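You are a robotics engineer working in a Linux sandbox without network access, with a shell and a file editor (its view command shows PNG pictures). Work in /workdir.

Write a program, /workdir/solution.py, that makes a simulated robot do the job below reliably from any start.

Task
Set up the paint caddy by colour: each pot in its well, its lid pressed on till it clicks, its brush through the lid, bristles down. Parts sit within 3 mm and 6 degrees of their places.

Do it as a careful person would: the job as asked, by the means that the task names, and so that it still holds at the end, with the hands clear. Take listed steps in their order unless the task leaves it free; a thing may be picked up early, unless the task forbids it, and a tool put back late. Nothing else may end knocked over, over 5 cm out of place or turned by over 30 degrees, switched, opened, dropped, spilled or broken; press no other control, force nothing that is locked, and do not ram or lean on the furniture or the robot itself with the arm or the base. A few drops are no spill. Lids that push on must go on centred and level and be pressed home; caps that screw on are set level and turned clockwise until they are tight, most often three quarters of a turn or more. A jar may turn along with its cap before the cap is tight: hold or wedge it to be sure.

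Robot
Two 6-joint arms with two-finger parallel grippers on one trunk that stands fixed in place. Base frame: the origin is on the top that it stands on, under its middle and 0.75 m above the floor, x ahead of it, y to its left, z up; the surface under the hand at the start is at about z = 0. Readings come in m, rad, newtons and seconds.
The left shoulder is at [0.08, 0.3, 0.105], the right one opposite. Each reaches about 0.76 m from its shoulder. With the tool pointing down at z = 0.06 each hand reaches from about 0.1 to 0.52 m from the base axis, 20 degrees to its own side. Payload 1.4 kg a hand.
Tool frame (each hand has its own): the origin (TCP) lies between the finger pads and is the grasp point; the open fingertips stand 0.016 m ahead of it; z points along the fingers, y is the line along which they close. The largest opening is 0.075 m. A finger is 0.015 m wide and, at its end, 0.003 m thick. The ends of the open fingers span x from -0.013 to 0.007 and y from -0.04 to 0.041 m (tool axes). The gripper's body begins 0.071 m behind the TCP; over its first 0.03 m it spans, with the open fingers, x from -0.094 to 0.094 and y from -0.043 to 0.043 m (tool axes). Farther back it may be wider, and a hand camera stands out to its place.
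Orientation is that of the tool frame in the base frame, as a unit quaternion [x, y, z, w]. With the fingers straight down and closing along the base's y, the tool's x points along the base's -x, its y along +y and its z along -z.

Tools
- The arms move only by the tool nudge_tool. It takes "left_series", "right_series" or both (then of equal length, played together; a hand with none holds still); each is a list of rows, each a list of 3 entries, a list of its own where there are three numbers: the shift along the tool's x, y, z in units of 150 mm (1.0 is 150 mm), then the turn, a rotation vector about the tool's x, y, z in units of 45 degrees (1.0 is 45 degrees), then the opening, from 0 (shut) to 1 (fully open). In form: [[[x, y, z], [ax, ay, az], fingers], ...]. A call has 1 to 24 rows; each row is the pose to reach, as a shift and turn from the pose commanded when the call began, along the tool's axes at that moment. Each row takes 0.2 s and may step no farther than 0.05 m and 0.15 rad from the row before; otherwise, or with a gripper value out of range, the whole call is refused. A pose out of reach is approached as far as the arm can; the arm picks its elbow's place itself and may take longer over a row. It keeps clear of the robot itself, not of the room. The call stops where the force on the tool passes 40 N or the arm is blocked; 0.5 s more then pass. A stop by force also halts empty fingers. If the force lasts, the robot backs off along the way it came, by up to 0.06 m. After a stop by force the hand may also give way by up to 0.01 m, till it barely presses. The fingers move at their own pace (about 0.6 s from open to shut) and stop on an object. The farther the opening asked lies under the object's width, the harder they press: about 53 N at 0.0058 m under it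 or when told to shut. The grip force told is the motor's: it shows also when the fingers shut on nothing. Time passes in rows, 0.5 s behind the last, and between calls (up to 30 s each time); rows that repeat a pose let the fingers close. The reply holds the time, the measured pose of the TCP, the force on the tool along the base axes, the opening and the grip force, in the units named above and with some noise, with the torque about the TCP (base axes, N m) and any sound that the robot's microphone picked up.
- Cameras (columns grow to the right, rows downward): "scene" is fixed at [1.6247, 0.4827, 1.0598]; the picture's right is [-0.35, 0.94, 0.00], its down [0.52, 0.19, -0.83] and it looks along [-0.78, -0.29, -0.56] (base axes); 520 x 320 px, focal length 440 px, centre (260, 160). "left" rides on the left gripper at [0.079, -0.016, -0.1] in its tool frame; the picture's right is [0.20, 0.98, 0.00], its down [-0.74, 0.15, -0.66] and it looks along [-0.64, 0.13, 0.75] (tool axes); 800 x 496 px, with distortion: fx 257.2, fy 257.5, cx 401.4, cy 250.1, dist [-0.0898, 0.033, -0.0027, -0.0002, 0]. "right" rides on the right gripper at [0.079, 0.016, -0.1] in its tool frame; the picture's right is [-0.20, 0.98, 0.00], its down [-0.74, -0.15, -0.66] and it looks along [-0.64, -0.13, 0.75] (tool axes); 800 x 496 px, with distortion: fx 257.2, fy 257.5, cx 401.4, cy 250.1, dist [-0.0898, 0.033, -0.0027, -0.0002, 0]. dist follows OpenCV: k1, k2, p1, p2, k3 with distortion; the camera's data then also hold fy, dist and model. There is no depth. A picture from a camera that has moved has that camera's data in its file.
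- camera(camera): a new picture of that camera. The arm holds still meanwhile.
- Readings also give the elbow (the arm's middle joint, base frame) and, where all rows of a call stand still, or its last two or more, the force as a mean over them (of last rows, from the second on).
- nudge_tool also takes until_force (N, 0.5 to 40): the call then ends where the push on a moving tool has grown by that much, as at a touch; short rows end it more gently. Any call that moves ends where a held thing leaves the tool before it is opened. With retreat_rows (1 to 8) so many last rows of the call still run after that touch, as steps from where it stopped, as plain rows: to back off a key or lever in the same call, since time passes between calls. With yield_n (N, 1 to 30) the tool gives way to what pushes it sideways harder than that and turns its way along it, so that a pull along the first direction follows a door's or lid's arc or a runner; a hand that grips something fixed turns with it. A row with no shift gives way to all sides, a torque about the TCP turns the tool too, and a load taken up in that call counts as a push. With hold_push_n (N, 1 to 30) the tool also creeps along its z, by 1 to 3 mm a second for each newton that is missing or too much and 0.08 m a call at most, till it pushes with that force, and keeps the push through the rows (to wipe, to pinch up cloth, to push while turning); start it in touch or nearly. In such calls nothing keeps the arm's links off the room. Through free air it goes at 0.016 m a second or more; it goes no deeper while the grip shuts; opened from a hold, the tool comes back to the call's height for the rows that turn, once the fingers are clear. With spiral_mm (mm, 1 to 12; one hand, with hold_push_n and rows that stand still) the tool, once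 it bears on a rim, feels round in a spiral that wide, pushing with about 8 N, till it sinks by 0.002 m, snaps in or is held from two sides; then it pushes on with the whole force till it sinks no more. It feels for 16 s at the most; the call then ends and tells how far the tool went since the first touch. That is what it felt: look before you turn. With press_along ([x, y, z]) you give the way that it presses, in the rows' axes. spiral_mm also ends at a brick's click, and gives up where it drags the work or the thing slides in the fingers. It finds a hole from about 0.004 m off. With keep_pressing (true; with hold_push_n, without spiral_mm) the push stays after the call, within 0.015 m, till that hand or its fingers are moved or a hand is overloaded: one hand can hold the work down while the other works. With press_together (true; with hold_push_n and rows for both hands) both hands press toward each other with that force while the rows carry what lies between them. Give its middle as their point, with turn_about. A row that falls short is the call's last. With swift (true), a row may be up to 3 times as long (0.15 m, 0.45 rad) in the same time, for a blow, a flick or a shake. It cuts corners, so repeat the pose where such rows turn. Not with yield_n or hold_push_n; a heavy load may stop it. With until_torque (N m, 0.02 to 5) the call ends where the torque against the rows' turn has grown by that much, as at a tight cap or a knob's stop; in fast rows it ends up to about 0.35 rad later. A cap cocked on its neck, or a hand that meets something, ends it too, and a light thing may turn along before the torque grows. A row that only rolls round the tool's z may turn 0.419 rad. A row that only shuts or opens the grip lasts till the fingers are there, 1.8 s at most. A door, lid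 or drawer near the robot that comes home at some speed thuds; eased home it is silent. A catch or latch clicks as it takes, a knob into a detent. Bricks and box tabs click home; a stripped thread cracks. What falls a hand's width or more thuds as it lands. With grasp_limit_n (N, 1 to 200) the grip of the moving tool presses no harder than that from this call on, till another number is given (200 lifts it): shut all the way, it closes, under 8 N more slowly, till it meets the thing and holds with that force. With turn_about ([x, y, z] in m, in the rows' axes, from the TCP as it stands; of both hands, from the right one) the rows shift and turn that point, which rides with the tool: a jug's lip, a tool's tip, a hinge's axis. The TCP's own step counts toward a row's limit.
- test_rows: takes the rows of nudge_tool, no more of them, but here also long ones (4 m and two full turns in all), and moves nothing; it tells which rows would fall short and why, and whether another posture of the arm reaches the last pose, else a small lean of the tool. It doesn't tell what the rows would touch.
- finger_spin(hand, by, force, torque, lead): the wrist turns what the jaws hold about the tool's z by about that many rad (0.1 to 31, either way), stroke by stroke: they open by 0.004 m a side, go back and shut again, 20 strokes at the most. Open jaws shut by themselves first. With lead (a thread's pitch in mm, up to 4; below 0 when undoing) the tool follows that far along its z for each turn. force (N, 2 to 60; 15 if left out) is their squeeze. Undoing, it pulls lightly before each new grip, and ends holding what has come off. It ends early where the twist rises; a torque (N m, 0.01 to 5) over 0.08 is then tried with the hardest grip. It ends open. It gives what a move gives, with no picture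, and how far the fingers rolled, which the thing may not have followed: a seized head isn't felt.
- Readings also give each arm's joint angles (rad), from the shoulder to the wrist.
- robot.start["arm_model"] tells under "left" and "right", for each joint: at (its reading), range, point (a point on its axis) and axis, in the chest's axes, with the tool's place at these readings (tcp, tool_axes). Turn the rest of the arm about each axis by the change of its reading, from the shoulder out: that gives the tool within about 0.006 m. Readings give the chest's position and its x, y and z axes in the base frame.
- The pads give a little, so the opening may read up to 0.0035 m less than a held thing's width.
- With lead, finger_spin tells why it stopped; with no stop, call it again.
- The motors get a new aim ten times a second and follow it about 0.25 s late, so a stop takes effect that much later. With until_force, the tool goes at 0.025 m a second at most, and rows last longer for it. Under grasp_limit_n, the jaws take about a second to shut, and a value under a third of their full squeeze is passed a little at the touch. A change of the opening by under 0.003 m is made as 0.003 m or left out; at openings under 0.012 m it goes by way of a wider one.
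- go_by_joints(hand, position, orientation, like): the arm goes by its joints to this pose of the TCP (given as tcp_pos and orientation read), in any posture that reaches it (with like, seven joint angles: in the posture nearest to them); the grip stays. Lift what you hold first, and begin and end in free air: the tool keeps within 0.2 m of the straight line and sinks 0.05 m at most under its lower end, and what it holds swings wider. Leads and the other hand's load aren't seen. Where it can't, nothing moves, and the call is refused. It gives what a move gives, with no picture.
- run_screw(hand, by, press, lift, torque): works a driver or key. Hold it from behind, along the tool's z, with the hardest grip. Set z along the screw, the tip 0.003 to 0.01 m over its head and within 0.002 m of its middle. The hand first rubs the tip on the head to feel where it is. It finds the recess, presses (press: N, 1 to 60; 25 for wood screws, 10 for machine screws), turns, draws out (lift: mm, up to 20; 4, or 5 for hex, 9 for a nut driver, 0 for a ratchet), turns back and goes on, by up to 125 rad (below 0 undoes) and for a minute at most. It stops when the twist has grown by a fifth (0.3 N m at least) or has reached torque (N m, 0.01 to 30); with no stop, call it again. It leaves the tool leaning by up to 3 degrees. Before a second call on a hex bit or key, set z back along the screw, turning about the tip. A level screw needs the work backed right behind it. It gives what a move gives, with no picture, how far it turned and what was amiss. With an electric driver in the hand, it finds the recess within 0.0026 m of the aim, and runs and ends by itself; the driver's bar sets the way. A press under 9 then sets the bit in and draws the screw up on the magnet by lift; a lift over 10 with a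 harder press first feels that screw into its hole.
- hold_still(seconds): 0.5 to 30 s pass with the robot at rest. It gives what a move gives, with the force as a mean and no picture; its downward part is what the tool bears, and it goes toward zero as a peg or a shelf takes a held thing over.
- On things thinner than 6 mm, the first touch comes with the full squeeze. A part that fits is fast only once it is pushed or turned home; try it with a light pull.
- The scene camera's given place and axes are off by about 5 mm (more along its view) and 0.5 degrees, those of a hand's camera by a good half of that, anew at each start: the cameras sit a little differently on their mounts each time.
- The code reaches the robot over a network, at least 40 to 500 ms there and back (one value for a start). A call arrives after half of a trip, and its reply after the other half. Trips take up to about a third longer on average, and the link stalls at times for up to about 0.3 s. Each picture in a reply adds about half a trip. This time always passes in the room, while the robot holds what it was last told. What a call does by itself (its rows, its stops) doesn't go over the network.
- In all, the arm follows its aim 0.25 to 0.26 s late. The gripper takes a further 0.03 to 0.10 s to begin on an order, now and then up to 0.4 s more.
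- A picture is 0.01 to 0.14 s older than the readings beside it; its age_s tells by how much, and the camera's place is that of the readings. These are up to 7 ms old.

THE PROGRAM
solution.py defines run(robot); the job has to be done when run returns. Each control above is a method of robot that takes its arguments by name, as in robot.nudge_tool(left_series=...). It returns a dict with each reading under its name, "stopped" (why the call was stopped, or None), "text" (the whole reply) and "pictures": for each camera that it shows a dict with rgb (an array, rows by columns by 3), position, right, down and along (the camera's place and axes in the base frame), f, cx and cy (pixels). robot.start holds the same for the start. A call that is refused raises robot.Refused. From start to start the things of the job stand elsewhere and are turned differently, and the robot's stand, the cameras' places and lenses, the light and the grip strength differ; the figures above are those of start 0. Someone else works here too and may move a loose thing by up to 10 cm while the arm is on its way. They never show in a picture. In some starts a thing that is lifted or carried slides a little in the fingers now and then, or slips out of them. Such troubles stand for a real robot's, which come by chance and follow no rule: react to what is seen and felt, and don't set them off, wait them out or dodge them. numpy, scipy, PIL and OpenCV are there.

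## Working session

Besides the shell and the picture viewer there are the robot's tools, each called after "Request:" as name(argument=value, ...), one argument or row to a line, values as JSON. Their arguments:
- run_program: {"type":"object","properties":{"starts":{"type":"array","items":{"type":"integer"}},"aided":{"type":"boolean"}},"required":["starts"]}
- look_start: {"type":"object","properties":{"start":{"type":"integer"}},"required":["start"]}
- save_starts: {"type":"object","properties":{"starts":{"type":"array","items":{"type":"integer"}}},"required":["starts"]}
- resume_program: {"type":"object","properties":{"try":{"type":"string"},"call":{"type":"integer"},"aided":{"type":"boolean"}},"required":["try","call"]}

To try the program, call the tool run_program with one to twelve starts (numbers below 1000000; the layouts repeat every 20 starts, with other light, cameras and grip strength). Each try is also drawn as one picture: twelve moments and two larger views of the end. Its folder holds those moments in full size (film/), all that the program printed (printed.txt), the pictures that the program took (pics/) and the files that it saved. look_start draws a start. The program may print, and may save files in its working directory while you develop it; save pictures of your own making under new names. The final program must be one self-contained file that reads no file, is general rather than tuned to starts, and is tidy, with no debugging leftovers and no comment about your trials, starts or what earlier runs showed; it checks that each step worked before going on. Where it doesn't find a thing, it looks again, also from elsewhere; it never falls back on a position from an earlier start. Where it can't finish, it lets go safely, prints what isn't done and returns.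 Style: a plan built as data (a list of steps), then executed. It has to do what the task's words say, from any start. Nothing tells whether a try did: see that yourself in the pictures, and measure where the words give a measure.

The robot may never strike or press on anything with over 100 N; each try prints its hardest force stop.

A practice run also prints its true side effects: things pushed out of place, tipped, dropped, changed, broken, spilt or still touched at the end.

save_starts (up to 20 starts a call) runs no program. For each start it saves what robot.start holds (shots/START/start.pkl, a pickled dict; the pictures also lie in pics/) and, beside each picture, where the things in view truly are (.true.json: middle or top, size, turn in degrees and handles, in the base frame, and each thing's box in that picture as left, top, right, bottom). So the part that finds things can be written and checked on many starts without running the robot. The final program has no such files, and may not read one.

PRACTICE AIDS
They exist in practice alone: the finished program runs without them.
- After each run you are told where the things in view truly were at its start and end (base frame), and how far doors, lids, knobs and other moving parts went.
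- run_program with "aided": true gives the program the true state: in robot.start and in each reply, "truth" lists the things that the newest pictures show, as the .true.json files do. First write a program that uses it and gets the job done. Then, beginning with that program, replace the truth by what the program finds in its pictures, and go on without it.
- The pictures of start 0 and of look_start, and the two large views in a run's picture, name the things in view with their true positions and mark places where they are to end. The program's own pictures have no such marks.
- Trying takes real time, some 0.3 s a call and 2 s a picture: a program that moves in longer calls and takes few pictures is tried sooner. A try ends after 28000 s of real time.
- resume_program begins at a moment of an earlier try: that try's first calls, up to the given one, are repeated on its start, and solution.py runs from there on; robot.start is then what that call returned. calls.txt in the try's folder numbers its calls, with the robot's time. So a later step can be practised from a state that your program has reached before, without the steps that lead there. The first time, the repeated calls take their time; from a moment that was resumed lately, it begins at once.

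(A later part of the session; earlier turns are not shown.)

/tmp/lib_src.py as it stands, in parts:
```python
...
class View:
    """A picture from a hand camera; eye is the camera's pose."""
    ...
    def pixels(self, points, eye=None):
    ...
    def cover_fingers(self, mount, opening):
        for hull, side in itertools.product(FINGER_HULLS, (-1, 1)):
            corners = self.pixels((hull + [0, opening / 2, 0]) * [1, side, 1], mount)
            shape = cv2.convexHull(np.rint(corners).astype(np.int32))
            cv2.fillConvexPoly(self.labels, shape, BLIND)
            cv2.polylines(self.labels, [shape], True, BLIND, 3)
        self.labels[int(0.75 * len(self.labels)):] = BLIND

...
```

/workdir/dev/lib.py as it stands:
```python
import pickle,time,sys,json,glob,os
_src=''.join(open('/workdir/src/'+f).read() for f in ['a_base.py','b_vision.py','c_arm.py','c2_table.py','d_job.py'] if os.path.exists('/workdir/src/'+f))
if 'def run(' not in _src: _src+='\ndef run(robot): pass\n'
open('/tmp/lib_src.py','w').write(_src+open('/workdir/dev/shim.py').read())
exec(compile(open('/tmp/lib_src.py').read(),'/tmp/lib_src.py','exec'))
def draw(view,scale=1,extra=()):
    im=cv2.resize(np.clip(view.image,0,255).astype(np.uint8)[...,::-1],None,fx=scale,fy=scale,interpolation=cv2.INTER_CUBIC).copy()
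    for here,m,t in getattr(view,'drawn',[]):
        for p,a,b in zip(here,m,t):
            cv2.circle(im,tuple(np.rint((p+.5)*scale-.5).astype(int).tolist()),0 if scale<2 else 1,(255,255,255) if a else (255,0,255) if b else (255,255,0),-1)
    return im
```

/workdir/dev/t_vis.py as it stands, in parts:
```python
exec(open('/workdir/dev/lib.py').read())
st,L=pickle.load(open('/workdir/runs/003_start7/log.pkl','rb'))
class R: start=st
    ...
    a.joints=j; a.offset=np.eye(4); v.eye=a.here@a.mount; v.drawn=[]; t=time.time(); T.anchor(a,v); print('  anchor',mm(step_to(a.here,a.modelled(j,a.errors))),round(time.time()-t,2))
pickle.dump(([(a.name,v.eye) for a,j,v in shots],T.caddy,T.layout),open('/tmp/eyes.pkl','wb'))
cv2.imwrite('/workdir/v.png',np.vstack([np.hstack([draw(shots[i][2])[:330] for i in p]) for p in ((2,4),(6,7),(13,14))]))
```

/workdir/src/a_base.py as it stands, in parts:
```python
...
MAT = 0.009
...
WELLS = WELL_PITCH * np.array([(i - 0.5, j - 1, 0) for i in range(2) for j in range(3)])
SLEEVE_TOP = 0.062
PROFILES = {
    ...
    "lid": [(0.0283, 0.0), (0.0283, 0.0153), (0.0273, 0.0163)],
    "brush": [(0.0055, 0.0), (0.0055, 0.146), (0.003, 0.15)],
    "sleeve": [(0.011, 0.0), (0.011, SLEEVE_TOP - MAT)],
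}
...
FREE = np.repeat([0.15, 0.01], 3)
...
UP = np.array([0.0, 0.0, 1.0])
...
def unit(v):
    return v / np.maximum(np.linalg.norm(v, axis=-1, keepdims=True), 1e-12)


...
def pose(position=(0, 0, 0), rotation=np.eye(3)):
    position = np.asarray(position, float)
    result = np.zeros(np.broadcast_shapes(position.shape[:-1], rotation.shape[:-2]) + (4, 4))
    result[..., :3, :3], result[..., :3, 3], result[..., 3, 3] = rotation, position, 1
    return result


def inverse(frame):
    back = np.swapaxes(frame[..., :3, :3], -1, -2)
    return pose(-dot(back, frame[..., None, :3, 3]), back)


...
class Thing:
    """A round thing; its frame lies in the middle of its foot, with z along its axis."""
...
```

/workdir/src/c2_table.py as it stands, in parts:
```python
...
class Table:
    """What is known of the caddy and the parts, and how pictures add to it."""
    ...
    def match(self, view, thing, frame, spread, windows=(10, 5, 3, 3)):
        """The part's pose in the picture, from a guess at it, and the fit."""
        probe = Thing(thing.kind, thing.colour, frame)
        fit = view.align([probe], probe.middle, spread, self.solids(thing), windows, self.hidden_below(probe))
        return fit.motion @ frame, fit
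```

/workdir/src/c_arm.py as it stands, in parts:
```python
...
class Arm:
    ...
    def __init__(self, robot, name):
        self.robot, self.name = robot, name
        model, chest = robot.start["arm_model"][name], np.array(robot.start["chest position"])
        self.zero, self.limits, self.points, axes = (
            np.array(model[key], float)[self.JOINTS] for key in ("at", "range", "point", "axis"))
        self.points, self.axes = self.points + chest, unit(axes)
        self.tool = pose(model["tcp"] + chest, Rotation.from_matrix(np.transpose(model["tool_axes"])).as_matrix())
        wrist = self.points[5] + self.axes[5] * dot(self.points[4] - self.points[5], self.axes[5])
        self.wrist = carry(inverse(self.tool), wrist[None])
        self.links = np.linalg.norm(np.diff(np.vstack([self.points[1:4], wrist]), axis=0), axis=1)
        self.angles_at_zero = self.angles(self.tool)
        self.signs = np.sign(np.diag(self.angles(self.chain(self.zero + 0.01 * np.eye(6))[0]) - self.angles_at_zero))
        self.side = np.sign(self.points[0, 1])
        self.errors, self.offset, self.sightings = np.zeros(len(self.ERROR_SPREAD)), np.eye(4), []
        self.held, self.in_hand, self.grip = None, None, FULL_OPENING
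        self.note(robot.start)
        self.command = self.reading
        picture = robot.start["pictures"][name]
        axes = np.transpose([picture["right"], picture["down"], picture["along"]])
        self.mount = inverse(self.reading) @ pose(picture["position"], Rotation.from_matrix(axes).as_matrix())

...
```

View /workdir/v.png

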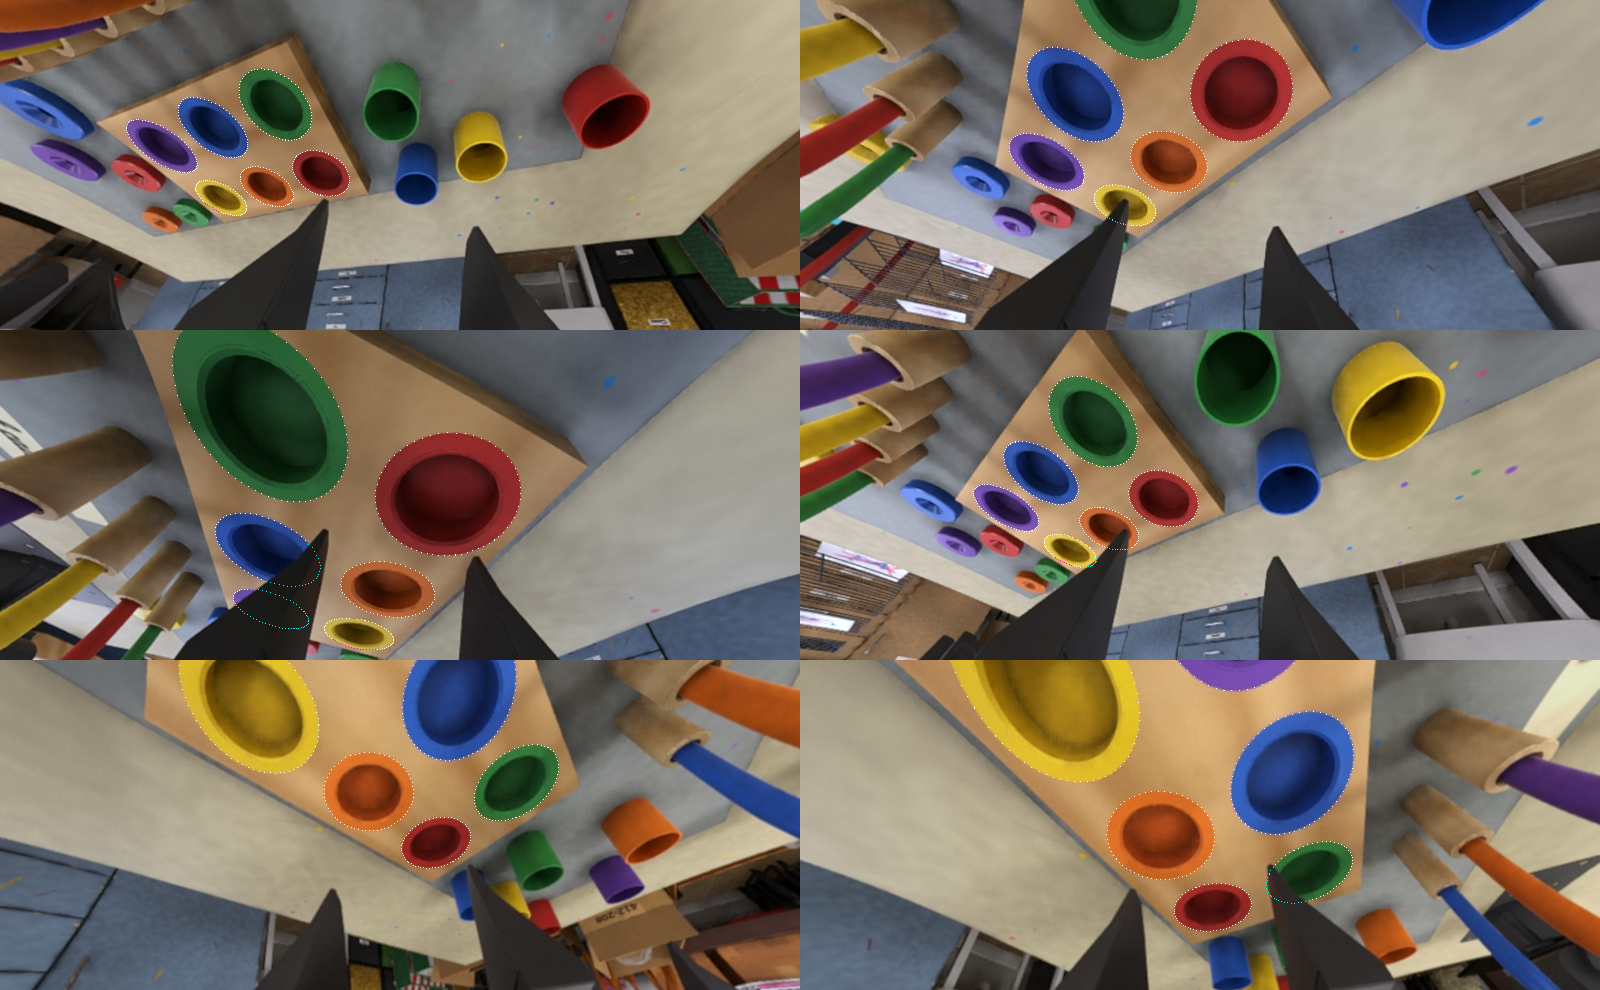

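```bash
cd /workdir; cat > dev/t_shape.py <<'E'
exec(open('/workdir/dev/lib.py').read())
st,L=pickle.load(open('/workdir/runs/003_start7/log.pkl','rb'))
eyes,caddy,layout=pickle.load(open('/tmp/eyes.pkl','rb'))
pics=[r['pictures'][t[1]] for t,r in L if t[0]=='cam' and t[1]!='scene']
fix=pose((.39,-.075,.037))@inverse(caddy)
V=[View(p,fix@e[1]) for p,e in zip(pics,eyes)]
def rect(v,xy,half,top,res=0.0002):
    d=unit(np.r_[xy-v.eye[:2,3],0]); u=np.cross(d,UP)
    a=np.arange(-half,half,res); z=np.arange(top,0,-res)
    P=np.r_[xy,0]+a[None,:,None]*u+z[:,None,None]*UP
    uv=v.pixels(P).astype(np.float32)
    im=cv2.remap(np.clip(v.image,0,255).astype(np.uint8),uv[...,0],uv[...,1],cv2.INTER_CUBIC)[...,::-1].copy()
    for zz in np.arange(0.009,top,0.01):
        r=int((top-zz)/res); cv2.line(im,(0,r),(12,r),(255,255,255),1); cv2.putText(im,'%d'%round(zz*1000),(14,r+4),0,0.35,(255,255,255))
    for aa in (-.01,-.005,0,.005,.01):
        c=int((aa+half)/res); im[::8,c]=255
    return im
ims=[rect(V[i],np.array([.25,y]),.02,.17) for i,y in [(5,-.2),(5,-.15),(6,-.2),(6,-.15),(14,.05),(15,.05),(15,0.),(16,0.05)]]
cv2.imwrite('/workdir/v.png',np.hstack(ims))
E
python3 dev/t_shape.py
```

```text
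(no output)
```

View /workdir/v.png

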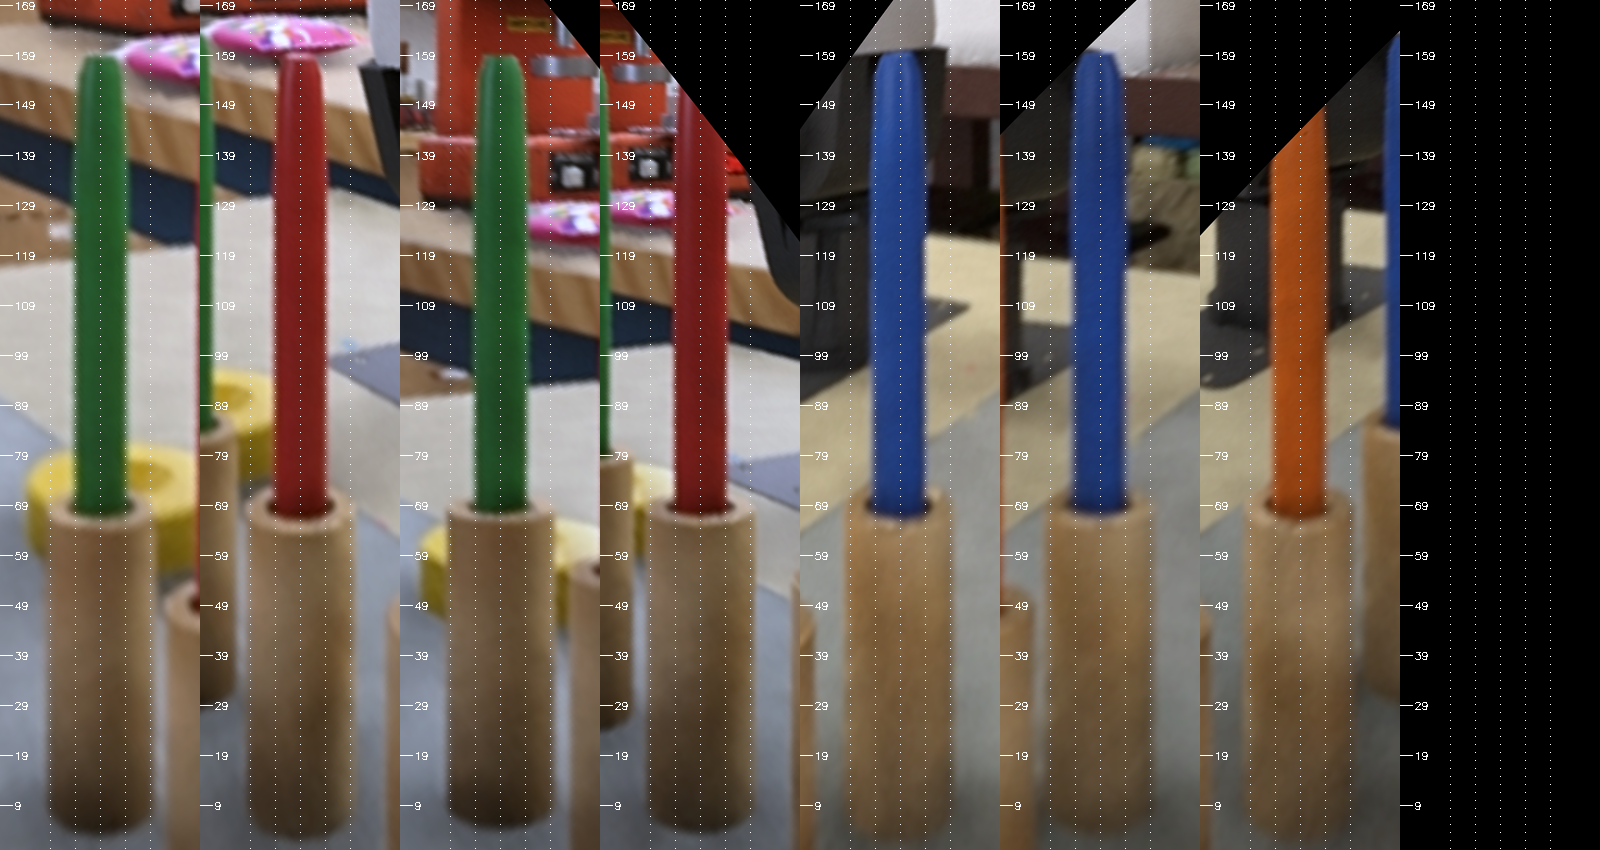

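```bash
cd /workdir; python3 - <<'E'
s=open('src/a_base.py').read()
s=s.replace("SLEEVE_TOP = 0.062","SLEEVE_TOP = 0.069")
s=s.replace('"brush": [(0.0055, 0.0), (0.0055, 0.146), (0.003, 0.15)]','"brush": [(0.005, 0.0), (0.0055, 0.11), (0.0051, 0.141), (0.0034, 0.15)]')
s=s.replace('(0.011, 0.0), (0.011, SLEEVE_TOP - MAT)','(0.0105, 0.0), (0.0105, SLEEVE_TOP - MAT)')
open('src/a_base.py','w').write(s)
E
cat >> dev/t_shape.py <<'E'
ims=[rect(V[i],np.array(xy),.035,.09,.00015) for i,xy in [(2,(.373,.13)),(7,(.461,.13)),(2,(.441,.203)),(14,(.373,.13))]]
im2=[rect(V[i],np.array(xy),.035,.06,.00015) for i,xy in [(17,(.373,-.28)),(16,(.461,-.28)),(4,(.373,-.28)),(5,(.373,-.28))]]
cv2.imwrite('/workdir/v.png',np.vstack([np.hstack(ims),np.hstack(im2)]))
T=Table(); T.caddy=pose((.39,-.075,.037)); T.layout=layout
tr={('pot','green'):(.373,.13),('pot','blue'):(.461,.13),('pot','yellow'):(.441,.203),('pot','red'):(.424,.314),('pot','orange'):(.267,.183),('pot','purple'):(.301,.289),('lid','red'):(.373,-.28),('lid','green'):(.461,-.28),('lid','orange'):(.461,-.365),('lid','yellow'):(.183,-.32),('brush','green'):(.25,-.2),('brush','red'):(.25,-.15),('brush','yellow'):(.25,-.1),('brush','purple'):(.25,-.05),('brush','orange'):(.25,0),('brush','blue'):(.25,.05)}
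for k,xy in tr.items(): T.parts[k].frame=pose((*xy,MAT))
for v,e in zip(V,eyes): v.cover_fingers(Arm(type('R',(),dict(start=st)),e[0]).mount,.075)
for k in tr:
    t=T.parts[k]
    for i,v in enumerate(V):
        f,fit=T.match(v,t,t.frame,FREE)
        if fit.coverage>.5:
            p=Thing(t.kind,t.colour,f); d=p.middle-t.middle; ray=unit(t.middle-v.eye[:3,3])
            print(k,i,'dist %d'%mm(np.linalg.norm(t.middle-v.eye[:3,3])),fit,mm(d),'along %.1f'%mm(d@ray),np.degrees(f[:2,2]))
E
python3 dev/t_shape.py
```

```text
('pot', 'green') 0 dist 296 <78 s0.85 c1.00> [-0.3  0.8  1.4] along -1.6 [-0.3  0.4]
('pot', 'green') 2 dist 277 <74 s0.84 c0.96> [-0.7  0.8  0.3] along -0.7 [-2.1  1.4]
('pot', 'green') 7 dist 213 <66 s0.94 c0.76> [-0.1  0.7  0.7] along -0.8 [ 0.2 -0.2]
('pot', 'green') 8 dist 215 <82 s0.89 c1.00> [-0.2  0.1  0.1] along -0.1 [0.3 0. ]
('pot', 'green') 9 dist 215 <83 s0.90 c1.00> [-0.2  0.2  0.2] along -0.3 [0.2 0. ]
('pot', 'green') 10 dist 205 <72 s0.78 c1.00> [ 5.9 -3.1 -0.8] along -1.1 [-0.7 -0. ]
('pot', 'green') 11 dist 229 <52 s0.95 c0.60> [ 4.5 -5.2  2.3] along -1.9 [-0.8  1.2]
('pot', 'green') 12 dist 385 <86 s0.93 c1.00> [ 1.5  5.2 -4.6] along 7.1 [-0.7 -2.3]
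('pot', 'green') 13 dist 350 <88 s0.96 c1.00> [ 0.7  6.9 -4.5] along 8.3 [-0.1 -2.5]
('pot', 'blue') 0 dist 329 <84 s0.99 c0.92> [ 2.5 -2.3 -3.9] along 5.2 [ 0.2 -1.9]
('pot', 'blue') 1 dist 457 <49 s0.98 c0.54> [ 1.6  3.4 -2.2] along 4.3 [-0.4  0.2]
('pot', 'blue') 2 dist 320 <86 s0.93 c1.00> [ 2.9 -0.4 -4.5] along 5.3 [ 0.1 -0. ]
('pot', 'blue') 3 dist 286 <92 s1.00 c1.00> [ 1.   0.7 -1.7] along 2.1 [-0.5 -0.2]
('pot', 'blue') 7 dist 248 <91 s0.99 c1.00> [ 0.9  0.2 -2.4] along 2.5 [-1.9  0.4]
('pot', 'blue') 8 dist 249 <73 s0.96 c0.83> [ 3.4 -1.4 -7.2] along 8.0 [ 0.5 -1. ]
('pot', 'blue') 9 dist 249 <75 s0.99 c0.83> [ 3.1 -1.3 -6.7] along 7.5 [ 0.1 -0.9]
('pot', 'blue') 10 dist 196 <55 s1.00 c0.60> [ 5.3 -2.5  4.5] along -3.8 [-1.1 -2. ]
('pot', 'blue') 11 dist 257 <54 s1.00 c0.59> [ 4.4 -5.3  3.5] along -1.2 [-1.3 -0.1]
('pot', 'blue') 12 dist 417 <89 s0.97 c1.00> [ 3.6  6.  -5. ] along 8.6 [-1.1 -0.6]
('pot', 'blue') 13 dist 369 <44 s0.94 c0.51> [ 1.2  4.8 -2.6] along 5.5 [ 0.2 -0.2]
('pot', 'blue') 14 dist 341 <88 s0.96 c1.00> [ 0.8  3.9 -2.2] along 4.5 [-0.9 -1.2]
('pot', 'yellow') 0 dist 294 <87 s0.95 c1.00> [ 2.5 -1.5 -5.3] along 6.0 [-0.6 -1.3]
('pot', 'yellow') 2 dist 303 <83 s0.90 c1.00> [ 0.6  0.7 -2.5] along 2.4 [-3.7 -0.8]
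('pot', 'yellow') 7 dist 239 <78 s0.85 c1.00> [-0.2  0.7  0.9] along -0.8 [-0.5 -0.3]
('pot', 'yellow') 8 dist 233 <86 s0.93 c1.00> [-0.3  0.3 -2.4] along 2.0 [-2.9 -0.6]
('pot', 'yellow') 9 dist 233 <83 s0.90 c1.00> [-0.1  0.3 -2.5] along 2.2 [-2.7 -0.7]
('pot', 'yellow') 10 dist 209 <76 s0.83 c1.00> [ 6.2 -2.9 -1.4] along 0.4 [-1.  -1.4]
('pot', 'yellow') 11 dist 262 <75 s0.82 c1.00> [ 5.1 -5.2  1. ] along -0.6 [-2.3 -1.7]
('pot', 'yellow') 12 dist 462 <70 s0.92 c0.83> [ 2.3  7.  -4.2] along 8.4 [-0.5  3.4]
('pot', 'yellow') 14 dist 403 <63 s0.93 c0.74> [ 0.5  6.5 -2.3] along 6.9 [-2.4  0.2]
('pot', 'red') 0 dist 278 <88 s0.96 c1.00> [ 3.8  1.7 -6.4] along 7.6 [2.3 0.8]
('pot', 'red') 2 dist 318 <92 s1.00 c1.00> [ 1.4  2.  -1.8] along 2.9 [-0.4  0.1]
('pot', 'red') 8 dist 260 <92 s1.00 c1.00> [ 1.   2.3 -3.2] along 4.0 [0.1 0.9]
('pot', 'red') 9 dist 260 <91 s0.99 c1.00> [ 1.1  2.4 -3.3] along 4.2 [0.2 1.2]
('pot', 'red') 10 dist 269 <46 s0.94 c0.53> [ 6.7  0.  -2.3] along 1.3 [ 0.1 -0. ]
('pot', 'red') 11 dist 311 <52 s0.98 c0.58> [ 7.4 -2.3 -1.3] along 1.5 [-0.2  1.1]
('pot', 'red') 12 dist 547 <92 s1.00 c1.00> [ 1.7  7.7 -3.1] along 8.4 [-0.2 -0.4]
('pot', 'orange') 10 dist 264 <84 s0.94 c0.97> [ 3.4 -2.1 -5.5] along 1.4 [ 0.6 -0.4]
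('pot', 'orange') 11 dist 246 <77 s0.89 c0.95> [ 4.4 -4.3 -1.5] along -1.1 [ 0.6 -1.2]
('pot', 'orange') 13 dist 401 <87 s0.95 c1.00> [-1.7  6.7 -3.2] along 7.6 [ 0.1 -0.4]
('pot', 'orange') 14 dist 394 <58 s0.98 c0.64> [-2.   6.5 -2.6] along 7.3 [ 0.2 -0.8]
('pot', 'purple') 0 dist 246 <32 s0.97 c0.52> [-0.8  0.7  3.8] along -3.8 [0.6 0. ]
('pot', 'purple') 8 dist 231 <50 s0.81 c0.67> [-0.7  0.9 -0.7] along 1.1 [-0.2  0.3]
('pot', 'purple') 9 dist 231 <51 s0.82 c0.67> [-0.6  0.5 -0. ] along 0.3 [-0.1 -0.2]
('pot', 'purple') 10 dist 287 <55 s0.98 c0.61> [ 4.  -0.4 -3.9] along 0.5 [-2.   0.4]
('pot', 'purple') 11 dist 287 <84 s0.91 c1.00> [ 4.7 -0.8 -4.7] along 2.6 [-1.   1.4]
('pot', 'purple') 12 dist 504 <47 s0.98 c0.52> [-0.   7.7 -3.6] along 8.4 [ 0.  -0.5]
('pot', 'purple') 13 dist 492 <82 s1.00 c0.89> [-1.4 10.4 -3.5] along 11.0 [0.3 0.2]
('lid', 'red') 1 dist 282 <68 s0.97 c1.00> [ 0.6 -0.7 -2.2] along 2.3 [-1.2 -0.1]
('lid', 'red') 2 dist 552 <56 s0.92 c0.87> [ 0.6 -3.  -2.3] along 3.8 [0.8 1.1]
('lid', 'red') 3 dist 453 <63 s0.90 c1.00> [ 0.7 -3.9 -2.8] along 4.9 [-0.3  0.8]
('lid', 'red') 4 dist 414 <58 s0.92 c0.90> [ 0.2 -2.6 -1.8] along 3.2 [1.4 2.2]
('lid', 'red') 7 dist 498 <48 s0.91 c0.76> [ 0.1 -2.  -1.2] along 2.3 [1.5 0.4]
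('lid', 'red') 12 dist 305 <38 s0.97 c0.56> [ 0.2  0.1 -0.5] along 0.5 [ 0.8 -0. ]
('lid', 'red') 16 dist 186 <65 s0.93 c1.00> [-0.1 -0.2 -0.5] along 0.5 [-0.6  1.4]
('lid', 'red') 17 dist 137 <66 s0.94 c1.00> [ 0.  -0.  -0.8] along 0.8 [-0.1  0.9]
('lid', 'green') 1 dist 320 <59 s0.84 c1.00> [ 0.8 -0.3 -1.4] along 1.6 [-1.3 -1.1]
('lid', 'green') 2 dist 575 <54 s0.89 c0.87> [-1.2  3.7  2. ] along -4.3 [-1.   1.1]
('lid', 'green') 3 dist 476 <50 s0.71 c1.00> [ 0.6 -0.9 -0.9] along 1.4 [0.8 1.8]
('lid', 'green') 5 dist 420 <46 s0.94 c0.70> [ 0.2 -2.7 -1.7] along 3.2 [0.7 2. ]
('lid', 'green') 6 dist 390 <37 s0.97 c0.54> [ 1.  -1.7 -0.2] along 1.8 [ 1.3 -0. ]
('lid', 'green') 7 dist 515 <44 s0.96 c0.66> [ 1.3 -4.6 -3.2] along 5.7 [1.6 3.5]
('lid', 'green') 12 dist 345 <69 s0.99 c1.00> [ 0.8 -0.1 -1.3] along 1.5 [-0.1 -0.9]
('lid', 'green') 16 dist 221 <46 s0.90 c0.73> [-0.5  0.1  0.8] along -0.9 [-0.3  0.4]
('lid', 'green') 17 dist 182 <61 s0.87 c1.00> [ 0.9 -0.5 -1.4] along 1.7 [-0.5  0.6]
('lid', 'orange') 1 dist 347 <63 s0.95 c0.94> [ 1.7 -2.1 -3.2] along 4.2 [0.  0.4]
('lid', 'orange') 2 dist 647 <61 s0.97 c0.90> [ 0.9 -2.  -1.4] along 2.6 [-0.5 -0.1]
('lid', 'orange') 3 dist 545 <64 s0.91 c1.00> [ 1.2 -3.9 -2.5] along 4.7 [-0.1  0.6]
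('lid', 'orange') 5 dist 497 <49 s0.88 c0.80> [ 0.3 -5.3 -2.4] along 5.8 [ 0.5 -0.2]
('lid', 'orange') 6 dist 470 <37 s0.77 c0.69> [-0.   1.5  0.3] along -1.5 [ 0.1 -2. ]
('lid', 'orange') 7 dist 589 <52 s0.88 c0.84> [ 1.5 -5.2 -2.7] along 6.0 [0.5 0.3]
('lid', 'orange') 12 dist 384 <69 s0.99 c1.00> [ 1.2 -0.9 -2.1] along 2.5 [0.1 0. ]
('lid', 'orange') 16 dist 257 <46 s1.00 c0.66> [-0.4  0.   0.4] along -0.5 [-0.2 -0.4]
('brush', 'green') 3 dist 346 <54 s0.95 c0.77> [ 0.4  2.5 -4.2] along 0.1 [ -1.7 -11.1]
('brush', 'green') 4 dist 331 <39 s1.00 c0.52> [-1.6 -4.5 -1.8] along 5.1 [-0.6 -0.7]
('brush', 'green') 5 dist 347 <74 s1.00 c1.00> [-2.8 -5.6 -1.4] along 6.4 [0.4 0.7]
('brush', 'red') 3 dist 305 <39 s0.71 c0.73> [ 0.1  0.2 -2. ] along 1.0 [ 0.  -1.1]
('brush', 'red') 5 dist 305 <73 s0.99 c0.99> [-3.6 -6.1  0.4] along 6.5 [-1.3 -2.4]
('brush', 'yellow') 3 dist 268 <48 s0.92 c0.70> [0.3 0.2 2.2] along -1.7 [0.4 2.1]
('brush', 'yellow') 5 dist 267 <57 s0.93 c0.82> [ 0.5  0.9 -1.1] along -0.5 [-1.1 -1.7]
('brush', 'blue') 14 dist 268 <70 s0.95 c1.00> [ 0.8 -2.3  1.3] along -2.7 [ 1.6 -2.6]
```

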